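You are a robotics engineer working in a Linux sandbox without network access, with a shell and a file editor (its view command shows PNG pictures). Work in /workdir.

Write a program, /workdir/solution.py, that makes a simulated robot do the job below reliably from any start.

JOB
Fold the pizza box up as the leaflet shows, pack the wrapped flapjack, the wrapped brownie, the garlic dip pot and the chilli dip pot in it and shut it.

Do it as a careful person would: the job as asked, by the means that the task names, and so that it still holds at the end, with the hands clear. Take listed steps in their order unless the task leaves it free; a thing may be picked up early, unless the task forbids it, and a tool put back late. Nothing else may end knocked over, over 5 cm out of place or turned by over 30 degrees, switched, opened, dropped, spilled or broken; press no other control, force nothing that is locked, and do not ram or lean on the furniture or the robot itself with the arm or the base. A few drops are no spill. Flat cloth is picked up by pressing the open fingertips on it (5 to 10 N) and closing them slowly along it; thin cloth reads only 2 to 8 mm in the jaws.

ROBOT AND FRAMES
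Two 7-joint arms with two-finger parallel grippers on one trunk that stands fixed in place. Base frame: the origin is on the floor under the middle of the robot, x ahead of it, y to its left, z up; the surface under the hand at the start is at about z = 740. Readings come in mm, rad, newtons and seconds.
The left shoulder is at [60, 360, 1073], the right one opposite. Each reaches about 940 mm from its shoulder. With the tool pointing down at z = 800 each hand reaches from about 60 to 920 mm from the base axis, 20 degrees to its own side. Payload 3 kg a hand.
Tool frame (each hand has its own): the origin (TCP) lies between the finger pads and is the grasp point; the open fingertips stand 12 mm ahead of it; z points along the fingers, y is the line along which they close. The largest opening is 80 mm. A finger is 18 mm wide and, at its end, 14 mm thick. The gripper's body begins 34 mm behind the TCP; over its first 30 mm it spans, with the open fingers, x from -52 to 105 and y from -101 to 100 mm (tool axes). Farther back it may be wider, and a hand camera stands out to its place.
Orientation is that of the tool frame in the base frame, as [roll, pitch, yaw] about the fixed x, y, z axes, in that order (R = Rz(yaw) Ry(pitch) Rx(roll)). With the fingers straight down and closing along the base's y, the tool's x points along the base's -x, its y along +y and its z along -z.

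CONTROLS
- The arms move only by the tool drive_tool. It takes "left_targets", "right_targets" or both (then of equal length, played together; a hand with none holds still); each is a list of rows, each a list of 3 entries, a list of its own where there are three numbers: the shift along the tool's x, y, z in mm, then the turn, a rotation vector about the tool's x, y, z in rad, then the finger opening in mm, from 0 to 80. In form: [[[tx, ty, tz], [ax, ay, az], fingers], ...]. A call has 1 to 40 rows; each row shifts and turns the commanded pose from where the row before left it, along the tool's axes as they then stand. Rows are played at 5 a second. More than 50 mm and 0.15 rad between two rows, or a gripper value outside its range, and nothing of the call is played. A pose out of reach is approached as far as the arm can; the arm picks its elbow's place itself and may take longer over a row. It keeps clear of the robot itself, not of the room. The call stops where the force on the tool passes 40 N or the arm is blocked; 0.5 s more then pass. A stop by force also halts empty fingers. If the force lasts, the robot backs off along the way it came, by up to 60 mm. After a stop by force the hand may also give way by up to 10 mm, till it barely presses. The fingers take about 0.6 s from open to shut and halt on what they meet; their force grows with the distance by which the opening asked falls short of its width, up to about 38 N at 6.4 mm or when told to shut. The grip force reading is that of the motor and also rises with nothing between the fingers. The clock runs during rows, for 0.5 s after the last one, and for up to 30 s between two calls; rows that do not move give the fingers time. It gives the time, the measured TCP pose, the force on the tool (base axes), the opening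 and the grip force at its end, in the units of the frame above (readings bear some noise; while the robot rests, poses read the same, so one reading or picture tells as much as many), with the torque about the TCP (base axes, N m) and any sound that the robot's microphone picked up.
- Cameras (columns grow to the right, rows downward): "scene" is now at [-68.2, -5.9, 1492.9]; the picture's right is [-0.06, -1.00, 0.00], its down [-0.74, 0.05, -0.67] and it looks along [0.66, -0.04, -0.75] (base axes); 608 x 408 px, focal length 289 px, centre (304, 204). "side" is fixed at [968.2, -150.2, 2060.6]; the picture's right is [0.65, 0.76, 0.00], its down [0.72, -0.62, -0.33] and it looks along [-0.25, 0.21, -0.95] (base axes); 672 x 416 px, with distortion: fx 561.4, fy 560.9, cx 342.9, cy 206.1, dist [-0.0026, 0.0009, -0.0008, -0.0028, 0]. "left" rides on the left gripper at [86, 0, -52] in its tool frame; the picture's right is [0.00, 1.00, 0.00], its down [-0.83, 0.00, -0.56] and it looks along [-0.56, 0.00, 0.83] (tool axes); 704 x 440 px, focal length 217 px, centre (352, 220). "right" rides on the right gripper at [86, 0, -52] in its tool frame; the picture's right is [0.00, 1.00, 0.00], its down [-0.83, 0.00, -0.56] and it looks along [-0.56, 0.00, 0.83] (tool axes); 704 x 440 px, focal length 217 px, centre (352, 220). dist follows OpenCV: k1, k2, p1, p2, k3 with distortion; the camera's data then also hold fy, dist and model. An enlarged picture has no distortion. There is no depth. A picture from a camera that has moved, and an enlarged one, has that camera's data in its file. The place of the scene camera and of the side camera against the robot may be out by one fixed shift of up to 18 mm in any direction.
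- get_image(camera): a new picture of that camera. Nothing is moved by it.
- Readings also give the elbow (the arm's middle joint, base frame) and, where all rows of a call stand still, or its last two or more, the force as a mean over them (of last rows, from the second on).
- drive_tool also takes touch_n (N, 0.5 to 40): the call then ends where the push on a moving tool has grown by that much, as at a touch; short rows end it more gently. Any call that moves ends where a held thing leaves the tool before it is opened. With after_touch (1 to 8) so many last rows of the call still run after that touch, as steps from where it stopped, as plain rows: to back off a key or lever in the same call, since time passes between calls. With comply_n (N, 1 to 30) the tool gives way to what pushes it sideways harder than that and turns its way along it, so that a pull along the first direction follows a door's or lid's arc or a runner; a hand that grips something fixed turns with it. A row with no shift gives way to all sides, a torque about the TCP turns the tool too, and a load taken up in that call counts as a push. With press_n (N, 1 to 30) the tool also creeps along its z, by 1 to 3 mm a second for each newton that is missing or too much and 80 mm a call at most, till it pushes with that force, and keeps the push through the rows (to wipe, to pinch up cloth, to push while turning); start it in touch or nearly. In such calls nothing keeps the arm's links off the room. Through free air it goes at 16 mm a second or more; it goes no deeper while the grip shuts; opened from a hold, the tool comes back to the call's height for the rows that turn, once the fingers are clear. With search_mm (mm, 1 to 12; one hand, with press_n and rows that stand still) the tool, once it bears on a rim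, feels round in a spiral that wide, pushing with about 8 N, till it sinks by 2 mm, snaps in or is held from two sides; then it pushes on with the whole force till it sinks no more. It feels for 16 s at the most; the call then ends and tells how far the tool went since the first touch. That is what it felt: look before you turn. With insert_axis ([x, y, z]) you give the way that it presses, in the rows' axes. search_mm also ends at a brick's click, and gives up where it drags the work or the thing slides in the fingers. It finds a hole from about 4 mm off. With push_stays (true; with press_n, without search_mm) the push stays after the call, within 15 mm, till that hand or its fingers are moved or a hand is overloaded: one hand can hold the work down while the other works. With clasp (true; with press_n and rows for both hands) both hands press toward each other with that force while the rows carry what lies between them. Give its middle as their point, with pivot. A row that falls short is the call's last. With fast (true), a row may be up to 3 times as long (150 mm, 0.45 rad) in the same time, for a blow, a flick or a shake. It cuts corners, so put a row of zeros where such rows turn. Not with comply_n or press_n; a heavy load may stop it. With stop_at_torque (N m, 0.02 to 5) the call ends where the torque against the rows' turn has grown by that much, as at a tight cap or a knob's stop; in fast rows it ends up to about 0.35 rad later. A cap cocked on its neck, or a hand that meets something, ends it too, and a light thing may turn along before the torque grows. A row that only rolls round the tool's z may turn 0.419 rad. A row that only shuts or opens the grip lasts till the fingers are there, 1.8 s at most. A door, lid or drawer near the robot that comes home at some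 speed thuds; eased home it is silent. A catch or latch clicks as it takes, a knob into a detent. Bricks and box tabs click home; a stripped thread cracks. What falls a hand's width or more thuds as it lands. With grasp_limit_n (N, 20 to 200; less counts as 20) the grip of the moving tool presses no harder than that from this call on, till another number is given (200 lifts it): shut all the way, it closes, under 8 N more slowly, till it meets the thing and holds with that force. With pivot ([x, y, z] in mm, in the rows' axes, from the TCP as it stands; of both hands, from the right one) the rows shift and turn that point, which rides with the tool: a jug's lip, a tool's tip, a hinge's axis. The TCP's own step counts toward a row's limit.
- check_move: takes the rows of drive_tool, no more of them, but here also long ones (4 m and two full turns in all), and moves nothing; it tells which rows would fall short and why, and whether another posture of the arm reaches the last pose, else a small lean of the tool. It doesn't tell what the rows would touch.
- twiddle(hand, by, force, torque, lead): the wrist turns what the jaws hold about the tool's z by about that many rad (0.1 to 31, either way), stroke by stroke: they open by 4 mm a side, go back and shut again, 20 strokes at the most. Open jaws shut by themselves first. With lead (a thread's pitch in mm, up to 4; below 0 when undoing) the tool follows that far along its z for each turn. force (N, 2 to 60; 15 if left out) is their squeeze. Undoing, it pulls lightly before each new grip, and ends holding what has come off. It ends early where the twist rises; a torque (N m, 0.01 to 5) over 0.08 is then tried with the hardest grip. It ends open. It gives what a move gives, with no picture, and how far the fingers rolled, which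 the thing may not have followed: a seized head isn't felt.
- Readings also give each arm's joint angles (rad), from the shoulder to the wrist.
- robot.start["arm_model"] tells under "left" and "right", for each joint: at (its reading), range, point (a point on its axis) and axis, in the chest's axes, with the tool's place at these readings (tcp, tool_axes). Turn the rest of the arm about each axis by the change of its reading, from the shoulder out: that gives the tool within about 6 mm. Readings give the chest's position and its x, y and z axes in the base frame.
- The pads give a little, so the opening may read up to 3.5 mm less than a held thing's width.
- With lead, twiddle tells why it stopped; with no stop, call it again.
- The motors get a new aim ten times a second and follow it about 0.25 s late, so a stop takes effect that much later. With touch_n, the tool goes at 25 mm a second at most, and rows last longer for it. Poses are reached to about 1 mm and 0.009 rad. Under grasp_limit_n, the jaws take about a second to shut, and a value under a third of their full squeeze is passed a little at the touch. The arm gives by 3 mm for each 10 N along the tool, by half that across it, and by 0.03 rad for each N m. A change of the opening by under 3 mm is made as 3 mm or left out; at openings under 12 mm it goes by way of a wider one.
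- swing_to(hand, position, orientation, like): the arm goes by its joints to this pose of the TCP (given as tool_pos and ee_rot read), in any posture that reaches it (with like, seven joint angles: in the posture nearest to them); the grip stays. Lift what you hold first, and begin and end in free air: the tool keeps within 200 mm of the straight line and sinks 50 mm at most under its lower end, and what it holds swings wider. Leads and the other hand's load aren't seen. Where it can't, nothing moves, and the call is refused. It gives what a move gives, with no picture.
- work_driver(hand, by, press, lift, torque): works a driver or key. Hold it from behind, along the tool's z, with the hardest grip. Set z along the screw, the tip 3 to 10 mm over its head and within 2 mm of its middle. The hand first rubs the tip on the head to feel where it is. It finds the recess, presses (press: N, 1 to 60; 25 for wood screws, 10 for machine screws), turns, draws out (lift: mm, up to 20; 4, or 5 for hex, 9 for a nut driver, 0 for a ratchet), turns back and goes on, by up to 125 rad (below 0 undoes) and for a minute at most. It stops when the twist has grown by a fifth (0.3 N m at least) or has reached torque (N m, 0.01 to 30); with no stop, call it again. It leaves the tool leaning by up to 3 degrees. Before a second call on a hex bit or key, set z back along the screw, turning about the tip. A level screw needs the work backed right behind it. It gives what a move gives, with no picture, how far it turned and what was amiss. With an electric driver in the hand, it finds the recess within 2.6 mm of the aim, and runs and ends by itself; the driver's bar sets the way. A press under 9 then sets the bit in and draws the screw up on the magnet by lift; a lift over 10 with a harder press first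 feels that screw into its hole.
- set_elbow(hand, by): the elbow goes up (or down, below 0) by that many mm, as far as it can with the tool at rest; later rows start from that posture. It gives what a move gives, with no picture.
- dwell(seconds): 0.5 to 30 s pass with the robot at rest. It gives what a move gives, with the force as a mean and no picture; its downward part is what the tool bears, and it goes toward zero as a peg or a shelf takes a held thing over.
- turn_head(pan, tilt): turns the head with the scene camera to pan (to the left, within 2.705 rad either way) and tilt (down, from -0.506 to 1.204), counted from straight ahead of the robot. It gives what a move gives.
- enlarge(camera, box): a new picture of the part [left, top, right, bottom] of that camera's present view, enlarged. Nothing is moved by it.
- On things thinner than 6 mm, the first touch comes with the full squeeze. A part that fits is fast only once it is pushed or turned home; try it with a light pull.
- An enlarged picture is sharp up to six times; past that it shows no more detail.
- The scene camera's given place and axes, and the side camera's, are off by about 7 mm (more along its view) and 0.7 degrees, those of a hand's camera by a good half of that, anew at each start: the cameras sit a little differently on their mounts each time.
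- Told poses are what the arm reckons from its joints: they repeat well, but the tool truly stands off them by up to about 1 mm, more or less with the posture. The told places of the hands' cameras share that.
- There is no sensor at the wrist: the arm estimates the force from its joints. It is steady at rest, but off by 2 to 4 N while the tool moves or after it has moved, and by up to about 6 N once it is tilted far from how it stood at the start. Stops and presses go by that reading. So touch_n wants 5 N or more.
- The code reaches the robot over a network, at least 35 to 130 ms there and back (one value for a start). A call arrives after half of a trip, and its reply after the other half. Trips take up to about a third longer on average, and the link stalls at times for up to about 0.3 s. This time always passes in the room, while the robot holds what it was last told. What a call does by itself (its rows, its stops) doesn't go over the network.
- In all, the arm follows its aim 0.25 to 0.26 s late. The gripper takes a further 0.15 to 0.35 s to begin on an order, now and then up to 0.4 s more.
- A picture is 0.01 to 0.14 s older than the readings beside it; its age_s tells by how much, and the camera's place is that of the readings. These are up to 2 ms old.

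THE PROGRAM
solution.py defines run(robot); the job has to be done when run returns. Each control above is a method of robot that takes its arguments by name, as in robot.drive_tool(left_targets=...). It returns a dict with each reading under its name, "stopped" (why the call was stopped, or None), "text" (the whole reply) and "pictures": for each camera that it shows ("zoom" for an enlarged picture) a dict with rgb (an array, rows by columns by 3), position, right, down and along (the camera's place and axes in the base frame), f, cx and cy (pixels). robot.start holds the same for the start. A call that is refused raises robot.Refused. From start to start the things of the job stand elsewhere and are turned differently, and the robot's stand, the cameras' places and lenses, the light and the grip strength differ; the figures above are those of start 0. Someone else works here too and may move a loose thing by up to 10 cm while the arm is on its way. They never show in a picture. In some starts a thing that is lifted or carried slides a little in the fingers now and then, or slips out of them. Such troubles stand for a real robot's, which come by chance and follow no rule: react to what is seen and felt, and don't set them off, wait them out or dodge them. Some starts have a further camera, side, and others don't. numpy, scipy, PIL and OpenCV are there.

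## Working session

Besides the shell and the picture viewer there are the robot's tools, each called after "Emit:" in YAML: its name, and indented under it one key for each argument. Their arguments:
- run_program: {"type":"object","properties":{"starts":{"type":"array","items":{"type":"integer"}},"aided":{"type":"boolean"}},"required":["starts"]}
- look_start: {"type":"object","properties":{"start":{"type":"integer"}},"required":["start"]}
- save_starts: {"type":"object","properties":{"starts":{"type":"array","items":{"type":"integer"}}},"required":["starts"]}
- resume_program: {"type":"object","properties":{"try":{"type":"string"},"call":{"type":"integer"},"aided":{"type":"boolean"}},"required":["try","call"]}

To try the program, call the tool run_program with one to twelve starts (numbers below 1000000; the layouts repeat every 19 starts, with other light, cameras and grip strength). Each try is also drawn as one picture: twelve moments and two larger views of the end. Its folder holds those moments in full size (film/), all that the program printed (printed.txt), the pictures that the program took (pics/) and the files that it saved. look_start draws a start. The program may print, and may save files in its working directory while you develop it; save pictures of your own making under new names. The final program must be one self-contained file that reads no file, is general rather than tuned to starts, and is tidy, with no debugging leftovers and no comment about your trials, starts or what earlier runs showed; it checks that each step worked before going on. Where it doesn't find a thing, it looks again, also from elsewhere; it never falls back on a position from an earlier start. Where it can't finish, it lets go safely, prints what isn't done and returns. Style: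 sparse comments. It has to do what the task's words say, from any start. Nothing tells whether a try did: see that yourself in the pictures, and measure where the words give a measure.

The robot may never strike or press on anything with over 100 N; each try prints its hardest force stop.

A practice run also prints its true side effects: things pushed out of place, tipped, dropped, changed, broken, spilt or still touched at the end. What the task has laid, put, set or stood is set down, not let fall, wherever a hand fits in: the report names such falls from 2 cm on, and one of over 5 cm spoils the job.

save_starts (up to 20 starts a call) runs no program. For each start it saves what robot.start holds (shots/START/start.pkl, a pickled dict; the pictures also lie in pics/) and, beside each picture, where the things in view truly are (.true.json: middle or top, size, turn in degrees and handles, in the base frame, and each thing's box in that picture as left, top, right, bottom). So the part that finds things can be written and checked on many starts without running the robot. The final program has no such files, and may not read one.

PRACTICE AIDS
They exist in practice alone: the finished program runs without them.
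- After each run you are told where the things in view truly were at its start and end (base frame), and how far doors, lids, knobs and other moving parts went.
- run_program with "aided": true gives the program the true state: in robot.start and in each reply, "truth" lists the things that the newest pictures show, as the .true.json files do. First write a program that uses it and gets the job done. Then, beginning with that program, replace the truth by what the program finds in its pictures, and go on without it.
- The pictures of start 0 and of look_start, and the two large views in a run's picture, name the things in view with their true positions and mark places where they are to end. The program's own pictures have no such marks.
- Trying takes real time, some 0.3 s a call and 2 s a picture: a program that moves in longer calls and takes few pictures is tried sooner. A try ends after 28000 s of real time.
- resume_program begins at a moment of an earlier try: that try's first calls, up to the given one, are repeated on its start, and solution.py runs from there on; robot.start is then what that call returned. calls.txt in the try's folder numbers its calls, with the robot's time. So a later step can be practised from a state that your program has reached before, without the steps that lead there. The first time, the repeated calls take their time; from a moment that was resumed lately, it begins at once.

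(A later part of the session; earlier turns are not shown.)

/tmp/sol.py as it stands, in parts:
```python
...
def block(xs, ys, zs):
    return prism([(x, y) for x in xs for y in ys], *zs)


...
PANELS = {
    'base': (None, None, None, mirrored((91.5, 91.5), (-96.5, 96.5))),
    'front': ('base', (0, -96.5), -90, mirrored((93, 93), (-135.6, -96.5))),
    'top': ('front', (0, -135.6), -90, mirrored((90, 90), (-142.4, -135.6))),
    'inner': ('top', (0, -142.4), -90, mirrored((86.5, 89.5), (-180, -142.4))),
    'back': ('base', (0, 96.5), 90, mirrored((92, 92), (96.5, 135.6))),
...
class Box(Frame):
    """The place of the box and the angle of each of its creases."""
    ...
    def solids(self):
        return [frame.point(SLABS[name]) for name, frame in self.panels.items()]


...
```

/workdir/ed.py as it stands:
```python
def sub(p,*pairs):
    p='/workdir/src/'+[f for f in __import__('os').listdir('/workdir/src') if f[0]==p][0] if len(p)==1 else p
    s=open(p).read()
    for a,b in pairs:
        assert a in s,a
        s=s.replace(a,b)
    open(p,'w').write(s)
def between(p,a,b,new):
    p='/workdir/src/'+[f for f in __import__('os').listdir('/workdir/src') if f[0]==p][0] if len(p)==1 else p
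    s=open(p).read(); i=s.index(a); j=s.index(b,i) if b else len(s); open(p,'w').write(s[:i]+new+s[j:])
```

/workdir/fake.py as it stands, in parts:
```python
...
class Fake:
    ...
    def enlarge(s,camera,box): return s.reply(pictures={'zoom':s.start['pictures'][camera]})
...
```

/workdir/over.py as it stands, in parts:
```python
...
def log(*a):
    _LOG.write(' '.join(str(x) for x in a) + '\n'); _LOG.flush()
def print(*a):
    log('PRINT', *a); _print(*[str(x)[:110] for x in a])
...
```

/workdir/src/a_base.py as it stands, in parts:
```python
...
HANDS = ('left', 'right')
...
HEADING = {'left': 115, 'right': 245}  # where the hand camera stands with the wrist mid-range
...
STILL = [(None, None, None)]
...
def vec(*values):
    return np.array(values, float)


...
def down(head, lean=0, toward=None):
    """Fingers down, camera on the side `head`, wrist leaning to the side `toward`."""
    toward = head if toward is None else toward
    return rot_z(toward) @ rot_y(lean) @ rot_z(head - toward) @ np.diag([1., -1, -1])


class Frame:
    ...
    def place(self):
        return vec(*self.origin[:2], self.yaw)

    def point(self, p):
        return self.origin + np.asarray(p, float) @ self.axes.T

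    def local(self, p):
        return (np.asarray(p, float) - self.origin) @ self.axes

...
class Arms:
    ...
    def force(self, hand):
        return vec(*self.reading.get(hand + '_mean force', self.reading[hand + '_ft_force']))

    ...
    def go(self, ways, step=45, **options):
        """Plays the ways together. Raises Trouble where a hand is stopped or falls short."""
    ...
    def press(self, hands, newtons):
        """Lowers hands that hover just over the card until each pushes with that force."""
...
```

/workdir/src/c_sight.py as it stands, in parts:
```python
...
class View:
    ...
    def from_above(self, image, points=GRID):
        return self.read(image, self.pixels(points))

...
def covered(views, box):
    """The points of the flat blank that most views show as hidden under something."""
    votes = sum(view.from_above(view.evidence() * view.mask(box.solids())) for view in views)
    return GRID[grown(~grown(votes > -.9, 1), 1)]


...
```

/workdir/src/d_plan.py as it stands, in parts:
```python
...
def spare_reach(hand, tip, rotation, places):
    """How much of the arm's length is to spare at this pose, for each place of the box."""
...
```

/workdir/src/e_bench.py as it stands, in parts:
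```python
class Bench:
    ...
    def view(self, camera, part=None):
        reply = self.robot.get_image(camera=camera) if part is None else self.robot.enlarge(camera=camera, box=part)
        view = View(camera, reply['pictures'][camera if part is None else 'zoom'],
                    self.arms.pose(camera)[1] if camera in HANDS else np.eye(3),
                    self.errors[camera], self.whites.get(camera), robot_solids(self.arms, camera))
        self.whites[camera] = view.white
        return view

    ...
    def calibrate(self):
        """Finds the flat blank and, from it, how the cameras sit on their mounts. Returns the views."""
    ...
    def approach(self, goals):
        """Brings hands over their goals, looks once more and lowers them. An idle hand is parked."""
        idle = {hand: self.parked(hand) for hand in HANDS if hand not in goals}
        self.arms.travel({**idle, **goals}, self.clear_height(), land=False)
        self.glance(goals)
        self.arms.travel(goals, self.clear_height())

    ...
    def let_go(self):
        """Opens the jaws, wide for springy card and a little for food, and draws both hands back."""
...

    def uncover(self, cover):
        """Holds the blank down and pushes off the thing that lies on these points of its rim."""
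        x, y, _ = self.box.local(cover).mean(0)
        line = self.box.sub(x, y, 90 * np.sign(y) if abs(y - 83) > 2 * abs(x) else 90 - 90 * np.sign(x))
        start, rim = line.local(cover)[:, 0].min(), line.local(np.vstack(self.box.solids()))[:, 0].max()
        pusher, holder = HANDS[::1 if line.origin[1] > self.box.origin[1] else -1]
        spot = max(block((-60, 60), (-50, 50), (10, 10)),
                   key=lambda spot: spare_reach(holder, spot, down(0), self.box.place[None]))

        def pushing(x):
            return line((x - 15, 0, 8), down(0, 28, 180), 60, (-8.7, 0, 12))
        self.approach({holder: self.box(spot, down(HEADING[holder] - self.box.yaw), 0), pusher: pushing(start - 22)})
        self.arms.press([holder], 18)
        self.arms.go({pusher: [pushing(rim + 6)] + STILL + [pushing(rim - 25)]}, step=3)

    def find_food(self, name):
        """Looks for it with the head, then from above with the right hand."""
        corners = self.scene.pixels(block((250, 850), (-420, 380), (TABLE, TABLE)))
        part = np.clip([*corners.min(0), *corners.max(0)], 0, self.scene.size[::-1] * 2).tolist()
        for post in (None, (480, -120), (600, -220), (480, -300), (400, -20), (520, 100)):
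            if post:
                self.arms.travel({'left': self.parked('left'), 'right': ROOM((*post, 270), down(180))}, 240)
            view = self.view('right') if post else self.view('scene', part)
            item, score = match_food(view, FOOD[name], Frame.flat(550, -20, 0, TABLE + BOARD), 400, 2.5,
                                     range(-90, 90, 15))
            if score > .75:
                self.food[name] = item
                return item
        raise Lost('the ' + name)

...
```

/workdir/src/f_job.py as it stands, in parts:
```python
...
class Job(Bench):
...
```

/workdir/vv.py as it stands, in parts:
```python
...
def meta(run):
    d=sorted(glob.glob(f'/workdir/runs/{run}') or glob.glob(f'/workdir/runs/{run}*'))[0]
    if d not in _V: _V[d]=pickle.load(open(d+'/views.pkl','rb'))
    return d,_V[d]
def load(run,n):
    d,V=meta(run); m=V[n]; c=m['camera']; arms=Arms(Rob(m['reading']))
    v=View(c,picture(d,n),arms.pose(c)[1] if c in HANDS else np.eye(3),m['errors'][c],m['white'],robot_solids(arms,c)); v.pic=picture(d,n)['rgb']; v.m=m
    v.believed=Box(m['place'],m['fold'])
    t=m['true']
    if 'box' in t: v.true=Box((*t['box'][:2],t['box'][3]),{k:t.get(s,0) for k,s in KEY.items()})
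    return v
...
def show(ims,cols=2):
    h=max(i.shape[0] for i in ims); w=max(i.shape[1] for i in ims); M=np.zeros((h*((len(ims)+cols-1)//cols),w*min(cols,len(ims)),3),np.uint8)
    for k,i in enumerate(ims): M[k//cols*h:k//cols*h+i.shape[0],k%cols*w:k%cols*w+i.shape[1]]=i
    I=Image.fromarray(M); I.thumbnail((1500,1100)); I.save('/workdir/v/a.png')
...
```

View /workdir/v/a.png

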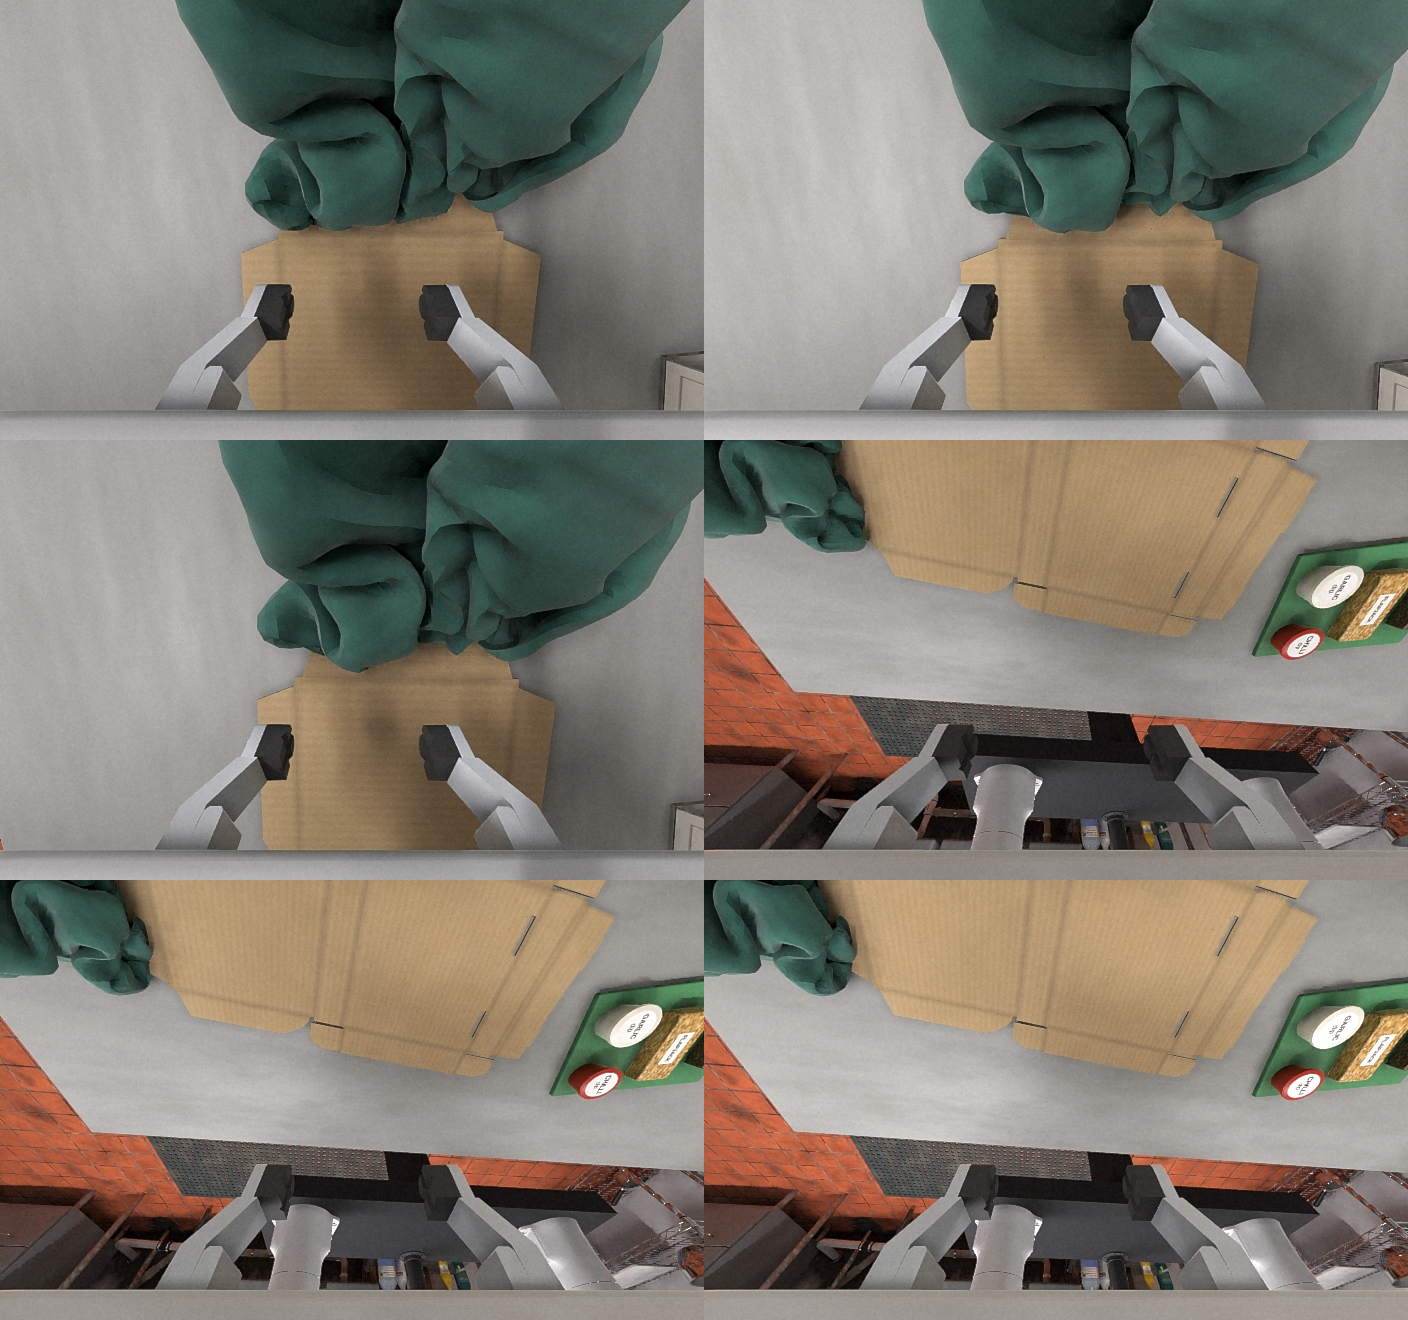

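```bash
cd /workdir; python3 - <<'E'
from ed import *
between('e','    def uncover','    def find_food','''    def uncover(self, cover):
        """Holds the blank down and pushes off the thing that lies on these points of its rim."""
        x, y, _ = self.box.local(cover).mean(0)
        line = self.box.sub(x, y, 90 * np.sign(y) if abs(y - 83) > 2 * abs(x) else 90 - 90 * np.sign(x))
        cover, rim = line.local(cover), line.local(np.vstack(self.box.solids()))[:, 0].max()
        start = cover[:, 0].min()
        aside = np.median(cover[cover[:, 0] < start + 6, 1])
        pusher, holder = HANDS[::1 if line.origin[1] > self.box.origin[1] else -1]
        spot = max(block((-60, 60), (-50, 50), (10, 10)),
                   key=lambda spot: spare_reach(holder, spot, down(0), self.box.place[None]))

        def pushing(x):
            return line((x - 15, aside, 8), down(0, 28, 180), 14, (-8.7, 0, 12))
        self.approach({holder: self.box(spot, down(HEADING[holder] - self.box.yaw), 0), pusher: pushing(start - 22)})
        self.arms.press([holder], 18)
        self.arms.go({pusher: [pushing(rim + 12)] + STILL + [pushing(rim - 25)]}, step=3)

''')
E
./build dev "until=second side eased"
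```

```text
(no output)
```

Emit:
run_program:
  starts: [0]
  aided: true

```text
start 0: the program ran to its end; ended at 198 s after 118 calls; force stops 0; side effects: staff tee was pushed out of place; picture: runs/066_start0/film.png
truly, at the start (base frame, mm): pizza box middle [676.0, 190.0, 741.0], turned -6.0 degrees; wrapped flapjack middle [617.0, -159.0, 761.0], turned -167.0 degrees; pizza box inside top [676.0, 192.0, 743.0], turned -6.0 degrees; wrapped brownie middle [634.0, -234.0, 763.0], turned -167.0 degrees; garlic dip pot middle [640.0, -71.0, 765.0], turned -167.0 degrees; chilli dip pot middle [558.0, -89.0, 765.0], turned -167.0 degrees; green board middle [616.0, -158.0, 745.0], turned -167.0 degrees; pizza box left side middle [566.0, 202.0, 741.0], turned to 0.0 degrees (shut 90.0, open 0.0); pizza box left back ear middle [578.0, 317.0, 741.0], turned to 0.0 degrees (shut 90.0, open 0.0); pizza box inner wall middle [659.0, 30.0, 741.0], turned to 0.0 degrees (shut 90.0, open 0.0); pizza box left front ear middle [553.0, 85.0, 741.0], turned to -0.0 degrees (shut 90.0, open 0.0); pizza box back wall middle [688.0, 306.0, 742.0], turned to 0.2 degrees (shut 90.0, open 0.0); pizza box wall top middle [661.0, 52.0, 741.0], turned to 0.0 degrees (shut 90.0, open 0.0); pizza box front wall middle [664.0, 75.0, 741.0], turned to -0.0 degrees (shut 90.0, open 0.0); pizza box left lid wing middle [599.0, 430.0, 743.0], turned to -0.0 degrees (shut 90.0, open 0.0); pizza box right side middle [787.0, 179.0, 741.0], turned to 0.0 degrees (shut 90.0, open 0.0)
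truly, at the end (base frame, mm): pizza box middle [658.0, 150.0, 742.0], turned 77.0 degrees; wrapped flapjack middle [617.0, -159.0, 761.0], turned -167.0 degrees; pizza box inside top [656.0, 151.0, 743.0], turned 77.0 degrees; wrapped brownie middle [634.0, -234.0, 763.0], turned -167.0 degrees; garlic dip pot middle [640.0, -71.0, 765.0], turned -167.0 degrees; chilli dip pot middle [558.0, -89.0, 765.0], turned -167.0 degrees; pizza box right back ear middle [569.0, 283.0, 745.0], turned to 0.1 degrees (shut 90.0, open 0.0); pizza box left side middle [634.0, 42.0, 742.0], turned to 1.3 degrees (shut 90.0, open 0.0); pizza box left back ear middle [521.0, 67.0, 742.0], turned to 0.2 degrees (shut 90.0, open 0.0); pizza box right side middle [682.0, 259.0, 745.0], turned to 10.5 degrees (shut 90.0, open 0.0); pizza box right lid wing middle [456.0, 300.0, 742.0], turned to 1.4 degrees (shut 90.0, open 0.0); pizza box back wall middle [545.0, 176.0, 741.0], turned to -0.0 degrees (shut 90.0, open 0.0); pizza box lid middle [436.0, 200.0, 741.0], turned to 0.0 degrees (shut 90.0, open 0.0); green board middle [616.0, -158.0, 745.0], turned -167.0 degrees; pizza box left front ear middle [749.0, 17.0, 742.0], turned to 0.1 degrees (shut 90.0, open 0.0); pizza box left lid wing middle [412.0, 101.0, 742.0], turned to 0.1 degrees (shut 90.0, open 0.0)
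truly, parts that move: pizza box left side turns from 90 (shut) to 0 (open) degrees: 0 at the start, 0 to 3.7 on the way, 1.3 at the end; pizza box left back ear turns from 90 (shut) to 0 (open) degrees: 0 at the start, 0 to 0.2 on the way, 0.2 at the end; pizza box inner wall turns from 90 (shut) to 0 (open) degrees: 0 at the start, 0 to 0 on the way, -0 at the end; pizza box left front ear turns from 90 (shut) to 0 (open) degrees: -0 at the start, -0 to 0.1 on the way, 0.1 at the end; pizza box back wall turns from 90 (shut) to 0 (open) degrees: 0.2 at the start, -0 to 8.8 on the way, -0 at the end; pizza box wall top turns from 90 (shut) to 0 (open) degrees: 0 at the start, 0 to 0 on the way, -0 at the end; pizza box front wall turns from 90 (shut) to 0 (open) degrees: -0 at the start, -0 to 1.8 on the way, 1.1 at the end; pizza box left lid wing turns from 90 (shut) to 0 (open) degrees: -0 at the start, -0 to 0.1 on the way, 0.1 at the end
```

```bash
cd /workdir; W=230 ./R 066 "calibrate" "END" | grep -v "travel:196<calib" | head -90
```

```text
 == calibrate [675.9 190.1 -6.] err [-0.1 0.1 0.] [0.91, 0.88, 0.89, 0.95, 1.0, 0.91] {'scene': array([4.8, -11.1, 11.2, 1.3, 0.4, 0.1]), 'left': array([-1. , -3.6, -0.5, -0.1, -0.1, -0.4]), 'right': array([2.9, 1.2, -1.1, -0.2, -
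[12 19] travel:196<approach:786 l[-47 300 75]F[0 1 1]o14 r[-60 -51 76]F[-1 1 -1]o0g30 
 == glance @14 err [-0.1 0.1 0.] [0.84] 
[15 23] travel:196<approach:788 l[-48 300 12]F[0 0 2]o14 r[-60 -51 10]F[-1 1 1]o0g30 
[16 25] press:217<uncover:863 r[-60 -50 3]F[-4 -1 9]o0g30 
[17 26] press:223<uncover:863 r[-60 -49 3]F[-4 -2 14]o0g29 
[18 28] press:223<uncover:863 r[-60 -49 3]F[-5 -4 18]o0g30 
[19 35] uncover:864<start:1298 l[-48 316 12]F[2 1 1]o14 (rF[-4 -2 16]) 
 == uncover 124 [-72.5 330. 0.] [43.7 357.4 0.]
 == calibrate [676.9 190.6 -5.7] err [-0.1 -0.4 0.3] [0.87, 0.91, 0.9, 0.97, 1.0, 0.99] {'scene': array([4.1, -11.2, 7.5, 1.3, 0.3, 0.2]), 'left': array([-0.7, -3.2, -0.7, -0.1, -0.1, -0.4]), 'right': array([0.7, -0.3, -3.7, -0.4,
[31 57] travel:196<approach:786 l[16 311 74]F[0 -1 2]o14 r[-60 -50 75]F[-1 1 0]o0g30 
 == glance @33 err [-0.1 -0.4 0.3] [0.83] 
[34 60] travel:196<approach:788 l[16 312 11]F[-1 1 2]o14 r[-60 -50 10]F[0 1 2]o0g30 
[35 63] press:217<uncover:863 r[-60 -50 4]F[-3 -1 9]o0g29 
[36 64] press:223<uncover:863 r[-59 -50 3]F[-5 -3 17]o0g29 box=[678 192 741 -6 0]
[37 71] uncover:864<start:1298 l[16 318 12]F[-1 2 2]o14 (rF[-4 -2 16]) 
 == uncover 50 [-52.2 340.8 0.] [44.1 355.1 0.]
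 == calibrate [677.5 191.2 -5.7] err [-0.5 0.2 0.3] [0.93, 0.94, 0.91, 0.96, 1.0, 0.99] {'scene': array([4.4, 2.4, -1.8, 0.6, -0.1, -0.2]), 'left': array([-1.2, -3.1, -0.2, -0. , -0.1, -0.4]), 'right': array([0.6, 0.4, -2.7, -0.3,
[49 91] travel:196<approach:786 l[-38 310 74]F[-2 0 3]o14 r[-61 -50 76]F[-1 0 0]o0g30 
 == glance @51 err [-0.5 0.2 0.3] [0.85] 
[52 94] travel:196<approach:788 l[-38 309 11]F[-2 -1 1]o14 r[-60 -51 10]F[-1 1 1]o0g29 
[53 96] press:217<uncover:863 r[-60 -50 4]F[-2 -2 8]o0g29 
[54 98] press:223<uncover:863 r[-59 -50 4]F[-3 -4 14]o0g30 
[55 99] press:223<uncover:863 r[-59 -50 4]F[-5 -4 18]o0g30 
[56 105] uncover:864<start:1298 l[-38 318 11]F[1 1 2]o14 (rF[-5 -4 18]) 
 == uncover 50 [-72.1 338.6 0.] [-15.9 354.6 0.]
[58 110] travel:196<find_food:872 l[-284 353 249]F[-2 0 2]o14 r[-167 -330 270]F[-2 1 0]o0g30 
 == food @59 wrapped flapjack [618.4 -159.5 750. 15.] err [1.4 -0.5 2.] [0.52, 0.95]
 == food @60 wrapped brownie [635.4 -232.6 750. 15.] err [1.4 1.4 2.] [0.96]
 == food @61 garlic dip pot [640. -70. 750. 0.] err [0. 1. -13.] [0.89]
 == food @62 chilli dip pot [560. -87.5 750. 0.] err [2. 1.5 -13.] [0.94]
[63 116] travel:196<survey:763 l[-121 129 249]F[-1 0 1]o14 r[-94 -151 250]F[-1 0 1]o0g30 
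[64 119] untwist:207<survey:765 l[-121 129 250]F[-1 2 2]o14 [0.4 -0. -0.3 2.3 -0. 0.9 -1.5] 
 == survey @67 [678.9 191. -5.5] err [-0.1 0. 0.5] [1.0] 
#### first side eased @67 t=119.1
 == move to [580 200 85] margin [-242.] -> [39.4] edge 348.0
[68 122] travel:196<approach:786 l[35 195 75]F[-2 1 2]o0g29 r[-110 -46 74]F[-1 1 0]o0g29 
 == glance @70 err [-0.1 0. 0.5] [0.92] 
[71 125] travel:196<approach:788 l[35 195 11]F[-1 0 1]o0g29 r[-110 -45 9]F[-1 1 1]o0g30 
[72 127] press:217<slide:838 l[35 195 3]F[-1 0 5]o0g29 r[-110 -45 4]F[-2 -1 6]o0g29 Fl=2.8
[73 128] press:223<slide:838 l[36 195 3]F[-3 0 10]o0g30 r[-110 -45 4]F[-2 -2 9]o0g29 
[74 137] lead:828<slide:839 l[-213 74 3]F[3 3 10]o0g29 r[-12 -125 4]F[3 -1 8]o0g30 box=[634 164 741 59 0]
[75 138] lead:828<slide:839 l[-247 57 3]F[1 4 12]o0g30 r[-26 -120 3]F[3 -2 8]o0g29 box=[611 166 741 64 0]
[76 142] travel:196<survey:763 l[127 78 251]F[0 1 1]o0g30 r[-148 17 250]F[1 1 0]o0g29 
[77 144] untwist:207<survey:765 l[126 78 251]F[2 1 3]o0g29 [0.2 -0. -0.2 2.3 -0. 0.9 -1.5] 
[81 147] travel:196<survey:763 l[109 98 250]F[2 2 -1]o0g29 r[-144 -25 249]F[1 2 0]o0g29 
[85 150] travel:196<survey:763 l[162 124 249]F[-1 1 2]o0g29 r[-91 1 250]F[0 1 -1]o0g30 
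 == survey @88 [610.8 165.9 64.1] err [-0.2 -0.1 0.1] [0.84, 0.84, 0.85, 0.85, 0.83, 0.83] 
 == move to [660 150 80] margin [-12.] -> [8.] edge 348.0
[89 153] travel:196<approach:786 l[69 196 75]F[1 0 3]o0g30 r[-110 -16 75]F[1 1 0]o0g29 
 == glance @91 err [-0.2 -0.1 0.1] [0.84] 
[92 156] travel:196<approach:788 l[68 195 10]F[-2 2 1]o0g30 r[-111 -15 9]F[1 0 2]o0g30 
[93 158] press:217<slide:838 l[68 195 3]F[2 1 6]o0g30 r[-111 -15 4]F[-2 1 7]o0g30 
[94 159] press:223<slide:838 l[68 195 3]F[2 3 12]o0g30 r[-111 -15 4]F[-4 1 11]o0g30 
[95 162] lead:828<slide:839 l[21 156 3]F[3 5 11]o0g30 r[-95 -94 3]F[-1 5 10]o0g30 box=[658 149 741 78 0]
[96 165] travel:196<survey:763 l[122 113 250]F[0 1 2]o0g29 r[-154 64 250]F[0 1 -1]o0g29 
 == survey @99 [657.5 149.1 77.9] err [-0.5 0.1 -0.1] [0.87, 0.87] 
[100 169] travel:196<approach:786 l[108 -66 75]F[0 1 3]o0g30 r[-145 -112 75]F[1 2 1]o80 
 == glance @102 err [-0.5 0.1 -0.1] [1.0] 
[103 171] travel:196<approach:788 l[108 -66 10]F[0 1 2]o0g30 r[-145 -112 11]F[0 1 1]o80 
[104 174] press:217<ease_side:924 l[108 -67 4]F[0 5 11]o0g29 
[105 175] press:223<ease_side:924 l[108 -67 4]F[-1 8 16]o0g30 
[106 176] press:223<ease_side:924 l[108 -68 4]F[-1 9 19]o0g29 
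[107 178] ease_side:926 (lF[3 3 17]) r[-129 -116 1]F[-14 2 7]o80 box=[661 151 742 78 0]
[108 179] bear:229<ease_side:928 (lF[3 2 17]) r[-129 -114 2]F[-10 0 0]o80 
[109 180] bear:229<ease_side:928 (lF[7 3 18]) r[-127 -114 1]F[-13 0 1]o80 box=[661 154 742 78 0]
[110 182] bear:229<ease_side:928 (lF[9 2 18]) r[-126 -115 1]F[-15 0 1]o80 
[111 185] ease_side:930 (lF[10 2 18]) r[-90 -115 114]F[-12 -1 6]o80 box=[665 169 790 78 32] Ls=3.7 Bw=8.7 Fw=1.6 Rs=31.1
[112 189] wait:136<ease_side:931 (lF[10 2 18]) (rF[-11 0 5]) 
[113 192] ease_side:932 (lF[8 3 19]) r[-143 -112 27]F[0 1 1]o80 box=[662 155 754 78 8] Ls=1.3 Bw=1.5 Rs=8.2
[114 194] ease_side:933 l[108 -66 15]F[2 2 1]o0g29 box=[658 150 742 77 0] Rs=10.5
[115 197] travel:196<survey:763 l[118 115 250]F[0 1 1]o0g29 r[-156 56 249]F[1 2 1]o80 
 == survey @118 [658.3 150.5 77.7] err [0.3 0.5 0.7] [0.9, 0.9, 0.9, 0.9] Rs 10/10.5 
#### second side eased @118 t=197.3
END 197.3 cpu 10 {'box': array([658., 150., 742., 77., 0.]), 'wrapped flapjack': array([617., -159., 761., -167., 0.]), 'wrapped brownie': array([634., -234., 763., -167., 0.]), 'garlic dip pot': array([640., -71., 765., -167., 0.
```

View /workdir/runs/066_start0/film.png

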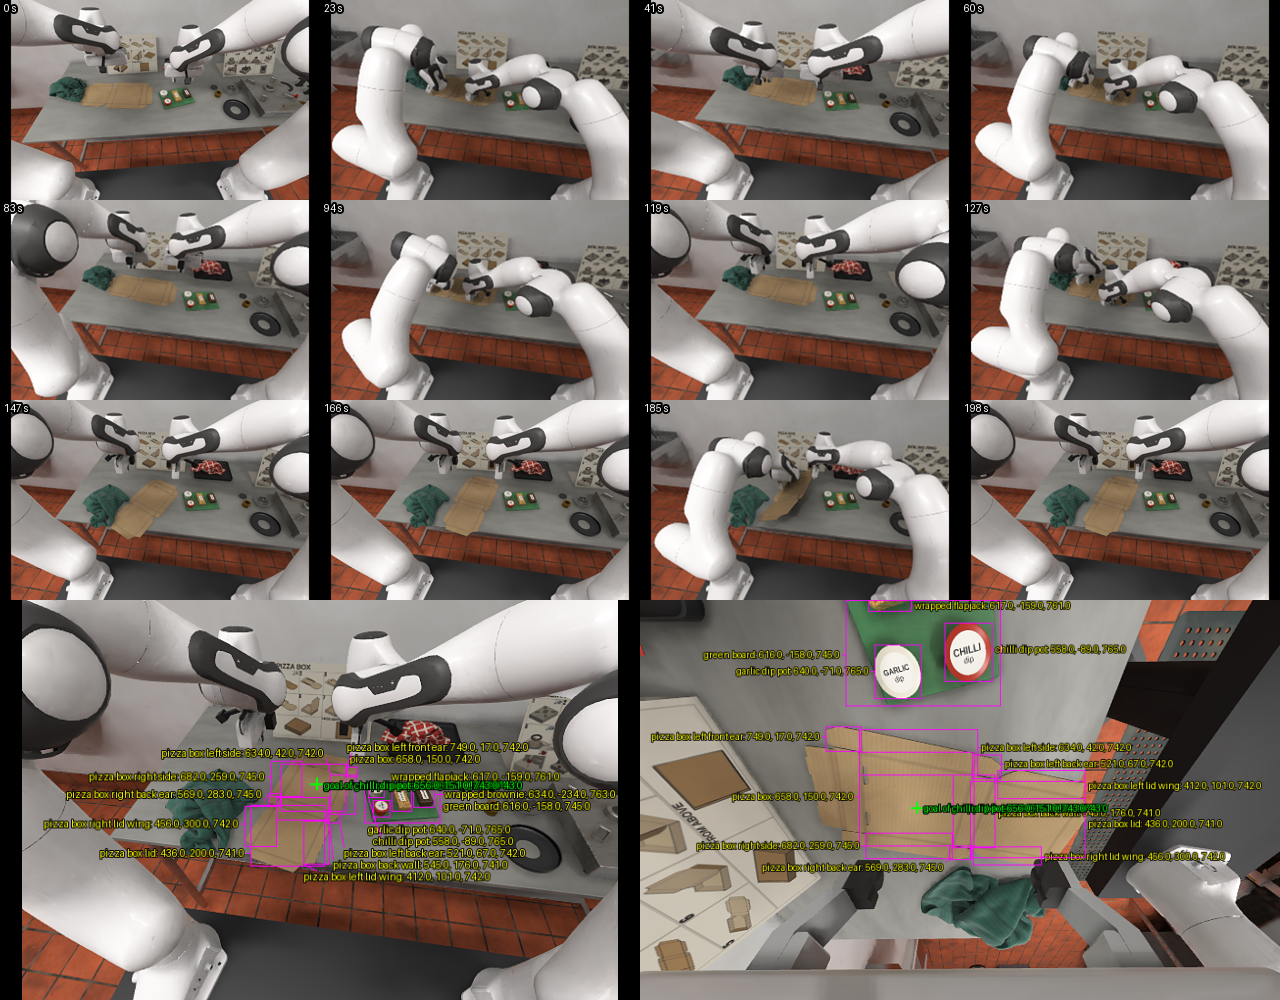

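```bash
cd /workdir; cat > rect2.py <<'E'
from vv import *
def top(v,box,X=(-200,200),Y=(280,680),z=0,k=1.2):
    x,y=np.meshgrid(np.arange(*X,1/k),np.arange(Y[1],Y[0],-1/k))
    im=v.from_above(np.float32(v.pic),box.point(np.dstack([x,y,np.full(x.shape,z)]))).clip(0,255).astype(np.uint8).copy()
    for name,p in PANELS.items():
        q=np.int32((vec(*p[3])-(X[0],Y[1]))*(k,-k)); cv2.polylines(im,[q],True,(255,255,0),1)
    return im
E
python3 - <<'E'
from rect2 import *
d,V=meta('066'); print([(n,m['camera'],m['where'][:14]) for n,m in V.items()])
b=load('066',14).believed
show([top(load('066',n),b) for n in (14,33,51,6,25,43,65,69)],4)
E
```

```text
[(3, 'left', 'calibrate:737<'), (4, 'right', 'calibrate:737<'), (6, 'left', 'calibrate:737<'), (7, 'right', 'calibrate:737<'), (9, 'left', 'calibrate:737<'), (10, 'right', 'calibrate:737<'), (11, 'scene', 'calibrate:738<'), (13, 'right', 'glance:778<app'), (14, 'left', 'glance:778<app'), (22, 'left', 'calibrate:737<'), (23, 'right', 'calibrate:737<'), (25, 'left', 'calibrate:737<'), (26, 'right', 'calibrate:737<'), (28, 'left', 'calibrate:737<'), (29, 'right', 'calibrate:737<'), (30, 'scene', 'calibrate:738<'), (32, 'right', 'glance:778<app'), (33, 'left', 'glance:778<app'), (40, 'left', 'calibrate:737<'), (41, 'right', 'calibrate:737<'), (43, 'left', 'calibrate:737<'), (44, 'right', 'calibrate:737<'), (46, 'left', 'calibrate:737<'), (47, 'right', 'calibrate:737<'), (48, 'scene', 'calibrate:738<'), (50, 'right', 'glance:778<app'), (51, 'left', 'glance:778<app'), (57, 'scene', 'find_food:873<'), (59, 'right', 'find_food:873<'), (60, 'scene', 'find_food:873<'), (61, 'scene', 'find_food:873<'), (62, 'scene', 'find_food:873<'), (65, 'left', 'survey:766<sta'), (66, 'right', 'survey:766<sta'), (67, 'scene', 'survey:766<sta'), (69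, 'left', 'glance:778<app'), (70, 'right', 'glance:778<app'), (78, 'left', 'survey:766<set'), (79, 'right', 'survey:766<set'), (80, 'scene', 'survey:766<set'), (82, 'left', 'survey:766<set'), (83, 'right', 'survey:766<set'), (84, 'scene', 'survey:766<set'), (86, 'left', 'survey:766<set'), (87, 'right', 'survey:766<set'), (88, 'scene', 'survey:766<set'), (90, 'left', 'glance:778<app'), (91, 'right', 'glance:778<app'), (97, 'left', 'survey:766<set'), (98, 'right', 'survey:766<set'), (99, 'scene', 'survey:766<set'), (101, 'left', 'glance:778<app'), (102, 'right', 'glance:778<app'), (116, 'left', 'survey:766'), (117, 'right', 'survey:766'), (118, 'scene', 'survey:766')]
```

View /workdir/v/a.png

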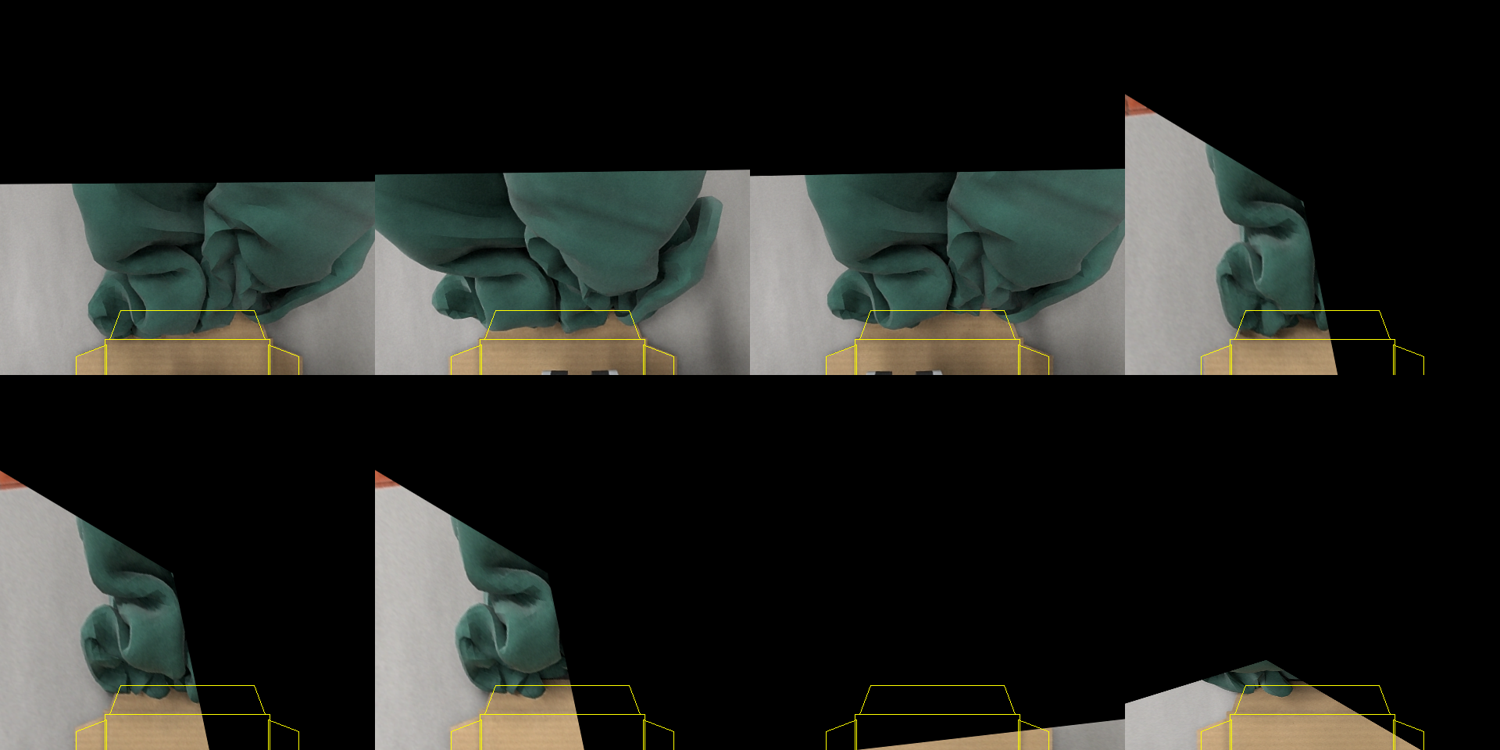

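```bash
cd /workdir; cat > x4.py <<'E'
def _run(robot):
    j = Job(robot); arms = j.arms; j.box = Box((675.9, 190.1, -6), {})
    j.errors['left'] = vec(-1, -3.6, -.5, -.1, -.1, -.4)
    arms.grip['right'] = 0
    line = j.box.sub(-47, 0, 90)
    def pushing(x): return line((x - 15, 0, 8), down(0, 28, 180), 14, (-8.7, 0, 12))
    for x in (325, 340, 350, 360, 372, 385, 324):
        arms.go({'left': [pushing(x)] + STILL * 2}, step=3)
        j.view('left'); robot.enlarge(camera='side', box=[380, 0, 660, 180])
E
./build dev extra=x4.py; python3 - <<'E'
import json,numpy as np
c=json.load(open('/workdir/start0/pics/000_side.json')); p=np.array([680,540,750])-c['position']; z=p@c['along']; print(c['cx']+c['f']*(p@c['right'])/z, c['cy']+c['f']*(p@c['down'])/z)
E
```

```text
471.59817073839366 127.43008298309
```

```bash
cd /workdir; sed -i 's/box=\[380, 0, 660, 180\]/box=[410, 60, 550, 170]/' x4.py; ./build dev extra=x4.py
```

```text
(no output)
```

Emit:
resume_program:
  try: "066_start0"
  call: 18
  aided: true

```text
start 0: the program ran to its end; ended at 39 s after 13 calls; force stops 1, the hardest at 45 N; side effects: pizza box is still touched; staff tee is still touched; picture: runs/067_start0/film.png
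truly, at the start (base frame, mm): pizza box middle [676.0, 190.0, 741.0], turned -6.0 degrees; wrapped flapjack middle [617.0, -159.0, 761.0], turned -167.0 degrees; pizza box inside top [676.0, 192.0, 743.0], turned -6.0 degrees; wrapped brownie middle [634.0, -234.0, 763.0], turned -167.0 degrees; garlic dip pot middle [640.0, -71.0, 765.0], turned -167.0 degrees; chilli dip pot middle [558.0, -89.0, 765.0], turned -167.0 degrees; green board middle [616.0, -158.0, 745.0], turned -167.0 degrees; pizza box left side middle [566.0, 202.0, 741.0], turned to 0.0 degrees (shut 90.0, open 0.0); pizza box left back ear middle [578.0, 317.0, 741.0], turned to 0.0 degrees (shut 90.0, open 0.0); pizza box inner wall middle [659.0, 30.0, 741.0], turned to 0.0 degrees (shut 90.0, open 0.0); pizza box left front ear middle [553.0, 85.0, 741.0], turned to -0.0 degrees (shut 90.0, open 0.0); pizza box back wall middle [688.0, 306.0, 742.0], turned to 0.2 degrees (shut 90.0, open 0.0); pizza box wall top middle [661.0, 52.0, 741.0], turned to 0.0 degrees (shut 90.0, open 0.0); pizza box front wall middle [664.0, 75.0, 741.0], turned to -0.0 degrees (shut 90.0, open 0.0); pizza box left lid wing middle [599.0, 430.0, 743.0], turned to -0.0 degrees (shut 90.0, open 0.0); pizza box right side middle [787.0, 179.0, 741.0], turned to 0.0 degrees (shut 90.0, open 0.0)
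truly, at the end (base frame, mm): pizza box middle [678.0, 199.0, 742.0], turned -6.0 degrees; wrapped flapjack middle [617.0, -159.0, 761.0], turned -167.0 degrees; pizza box inside top [678.0, 201.0, 743.0], turned -6.0 degrees; wrapped brownie middle [634.0, -234.0, 763.0], turned -167.0 degrees; garlic dip pot middle [640.0, -71.0, 765.0], turned -167.0 degrees; chilli dip pot middle [558.0, -89.0, 765.0], turned -167.0 degrees; pizza box lid flap middle [713.0, 531.0, 744.0], turned to -1.2 degrees (shut 90.0, open 0.0); pizza box left side middle [567.0, 211.0, 742.0], turned to 0.0 degrees (shut 90.0, open 0.0); pizza box left front ear middle [555.0, 94.0, 742.0], turned to 0.1 degrees (shut 90.0, open 0.0); pizza box front wall middle [665.0, 83.0, 742.0], turned to 0.1 degrees (shut 90.0, open 0.0); green t-shirt middle [730.0, 626.0, 785.0], its own corners (two of the hem, then the upper outer ends) [[688.0, 534.0, 741.0], [706.0, 560.0, 741.0], [771.0, 523.0, 775.0], [754.0, 527.0, 746.0]], the middle of its top edge [755.0, 686.0, 815.0], 12% lying open; pizza box wall top middle [663.0, 61.0, 742.0], turned to -0.0 degrees (shut 90.0, open 0.0); pizza box inner wall middle [660.0, 38.0, 742.0], turned to -0.0 degrees (shut 90.0, open 0.0); pizza box lid middle [702.0, 425.0, 743.0], turned to 0.4 degrees (shut 90.0, open 0.0); pizza box left lid wing middle [601.0, 438.0, 743.0], turned to -0.0 degrees (shut 90.0, open 0.0); pizza box right side middle [788.0, 187.0, 742.0], turned to 0.0 degrees (shut 90.0, open 0.0)
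truly, parts that move: pizza box left side turns from 90 (shut) to 0 (open) degrees: 0 at the start, 0 to 0 on the way, 0 at the end; pizza box left back ear turns from 90 (shut) to 0 (open) degrees: 0 at the start, 0 to 0 on the way, 0 at the end; pizza box inner wall turns from 90 (shut) to 0 (open) degrees: 0 at the start, 0 to 0 on the way, -0 at the end; pizza box left front ear turns from 90 (shut) to 0 (open) degrees: -0 at the start, -0 to 0.1 on the way, 0.1 at the end; pizza box back wall turns from 90 (shut) to 0 (open) degrees: 0.2 at the start, 0.2 to 0.2 on the way, 0.2 at the end; pizza box wall top turns from 90 (shut) to 0 (open) degrees: 0 at the start, 0 to 0 on the way, -0 at the end; pizza box front wall turns from 90 (shut) to 0 (open) degrees: -0 at the start, -0 to 0.1 on the way, 0.1 at the end; pizza box left lid wing turns from 90 (shut) to 0 (open) degrees: -0 at the start, -0 to -0 on the way, -0 at the end
EXC ^^^^^^^^^^^^^^^^^^^^^^^^^
  File "solution.py", line 175, in go
    raise Trouble(stopped or 'a pose is out of reach')
<run_path>.Trouble: stopped in row 6 (right hand): the force on the tool passed its limit at 45 N (the readings are from after the stop); the commanded pose is now the measured one
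```

```bash
cd /workdir; grep -v "^  File\|^    " runs/067_start0/log.txt | cut -c1-220; ls runs/067_start0/pics/*.png; python3 - <<'E'
from PIL import Image
import glob
d='/workdir/runs/067_start0/pics/'
L=[f for f in sorted(glob.glob(d+'*_left.png')) if '/000' not in f][-4:]; Z=sorted(glob.glob(d+'*_zoom.png'))
M=Image.new('RGB',(1600,900))
for i,f in enumerate(L): M.paste(Image.open(f).convert('RGB').crop((200,150,500,440)).resize((400,387)),(i*400,0))
for i,f in enumerate(Z): im=Image.open(f).convert('RGB'); im.thumbnail((400,400)); M.paste(im,(i*400,400))
M.save('/workdir/v/a.png')
E
```

```text
[1 31]  l[-46 319  11]F[ 1 -1  1]o14 (rF[-5 -4 17])   
[4 33]  l[-47 333  10]F[ 1 -1  4]o14 (rF[-5 -4 17])   
[7 35]  l[-46 343  11]F[ 1 -1  2]o14 (rF[-5 -3 17])   
[10 37]  l[-46 353  11]F[ 1 -4  3]o14 (rF[-4 -3 17])   
[13 39]  l[-46 362  12]F[ 1 -9  6]o14 (rF[-5 -3 26]) STOP stopped in row 6 (right hand): the force on the tool passed its limit at 45 N (the readings are from ['stopped in row 6 (right hand): the force on the tool passed
Traceback (most recent call last):
<run_path>.Trouble: stopped in row 6 (right hand): the force on the tool passed its limit at 45 N (the readings are from after the stop); the commanded pose is now the measured one

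END 39.3 cpu 0 {'box': array([678., 199., 741.,  -6.,   0.]), 'wrapped flapjack': array([ 617., -159.,  761., -167.,    0.]), 'wrapped brownie': array([ 634., -234.,  763., -167.,    0.]), 'garlic dip pot': array([ 640.,
runs/067_start0/pics/025_left.png
runs/067_start0/pics/026_zoom.png
runs/067_start0/pics/028_left.png
runs/067_start0/pics/029_zoom.png
runs/067_start0/pics/031_left.png
runs/067_start0/pics/032_zoom.png
runs/067_start0/pics/035_left.png
runs/067_start0/pics/036_zoom.png
```

View /workdir/v/a.png

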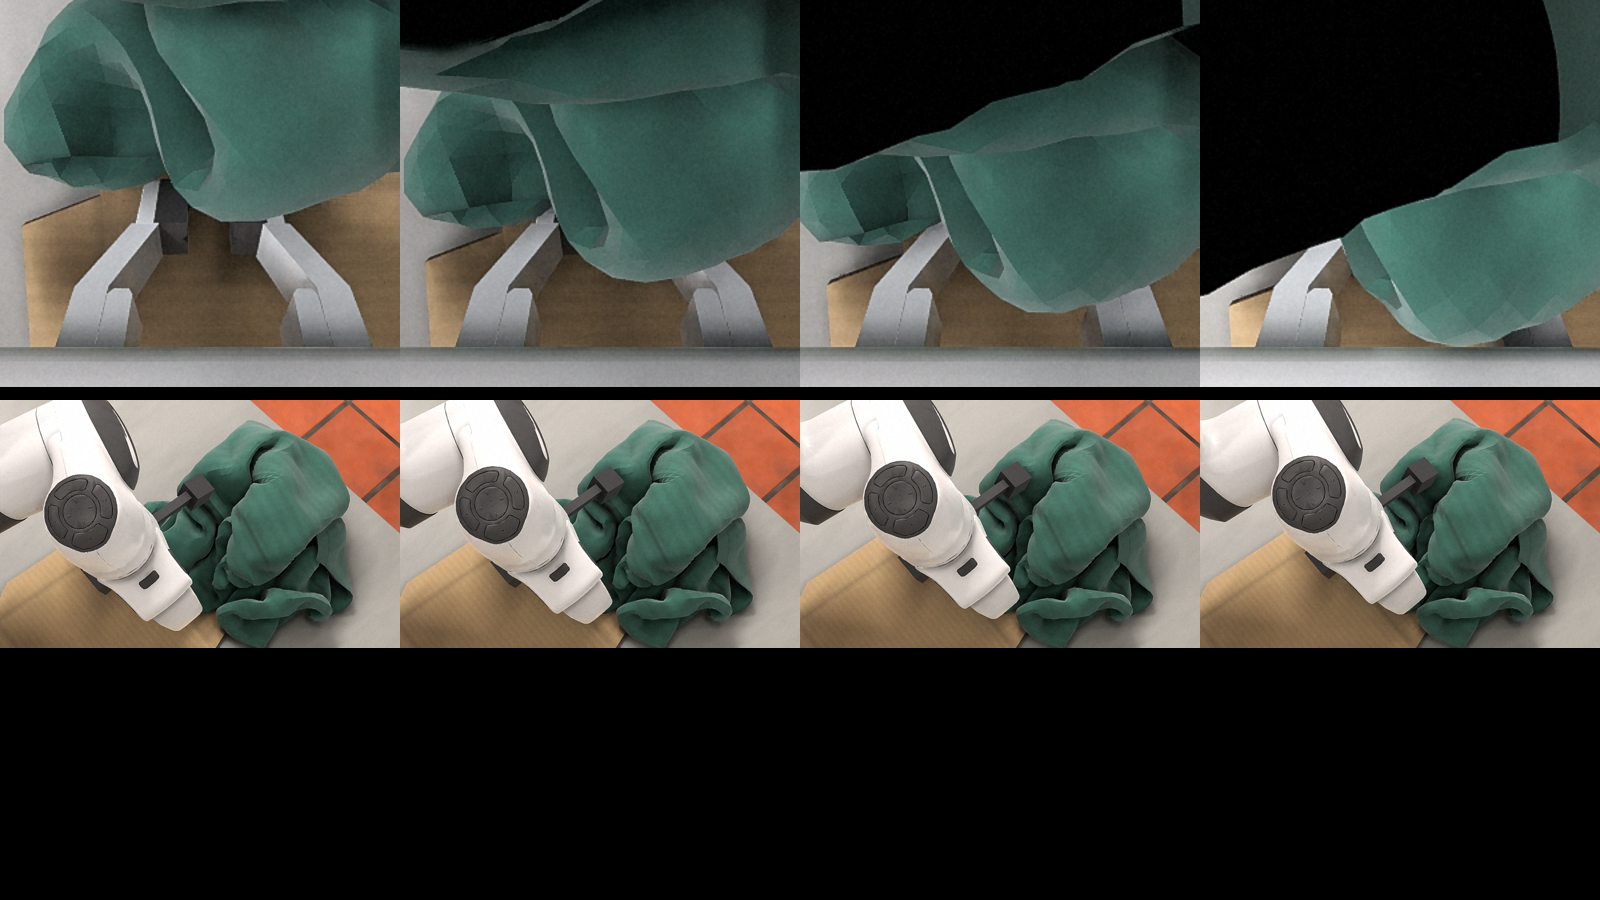

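```bash
cd /workdir
cat > x4.py <<'E'
def _run(robot):
    j = Job(robot); arms = j.arms; j.box = Box((675.9, 190.1, -6), {})
    j.errors['left'] = vec(-1, -3.6, -.5, -.1, -.1, -.4)
    arms.grip['right'] = 0
    line = j.box.sub(-20, 0, 90)
    def at(x, z, o=80): return line((x, 0, z), down(0, 20, 180), o)
    def snap(): robot.enlarge(camera='side', box=[410, 60, 550, 170])
    try:
        arms.go({'left': [at(300, 100), at(362, 100)]})
        for z in (60, 40, 25, 15, 9):
            arms.go({'left': [at(362, z)] + STILL * 2}, step=6)
            if arms.force('left')[2] > 10: break
        snap()
        arms.go({'left': [at(362, z, o) for o in (70, 60, 50, 40, 30, 20, 10, 0)] + STILL * 2})
        for x in (372, 382, 392, 402):
            arms.go({'left': [at(x, z + 4, 0)] + STILL * 2}, step=3)
        snap()
        arms.go({'left': [at(x, z + 4, 50)] + STILL * 2 + [at(x - 20, 60, 50), at(x - 40, 120, 50), at(300, 120, 50)]}, step=10)
        j.view('left'); snap()
    except Trouble as t: print(t)
    j.let_go()
    cover = covered(j.calibrate(), j.box); log(len(cover), j.box.local(cover).min(0) if len(cover) else '')
    snap()
E
./build dev extra=x4.py
```

```text
(no output)
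```

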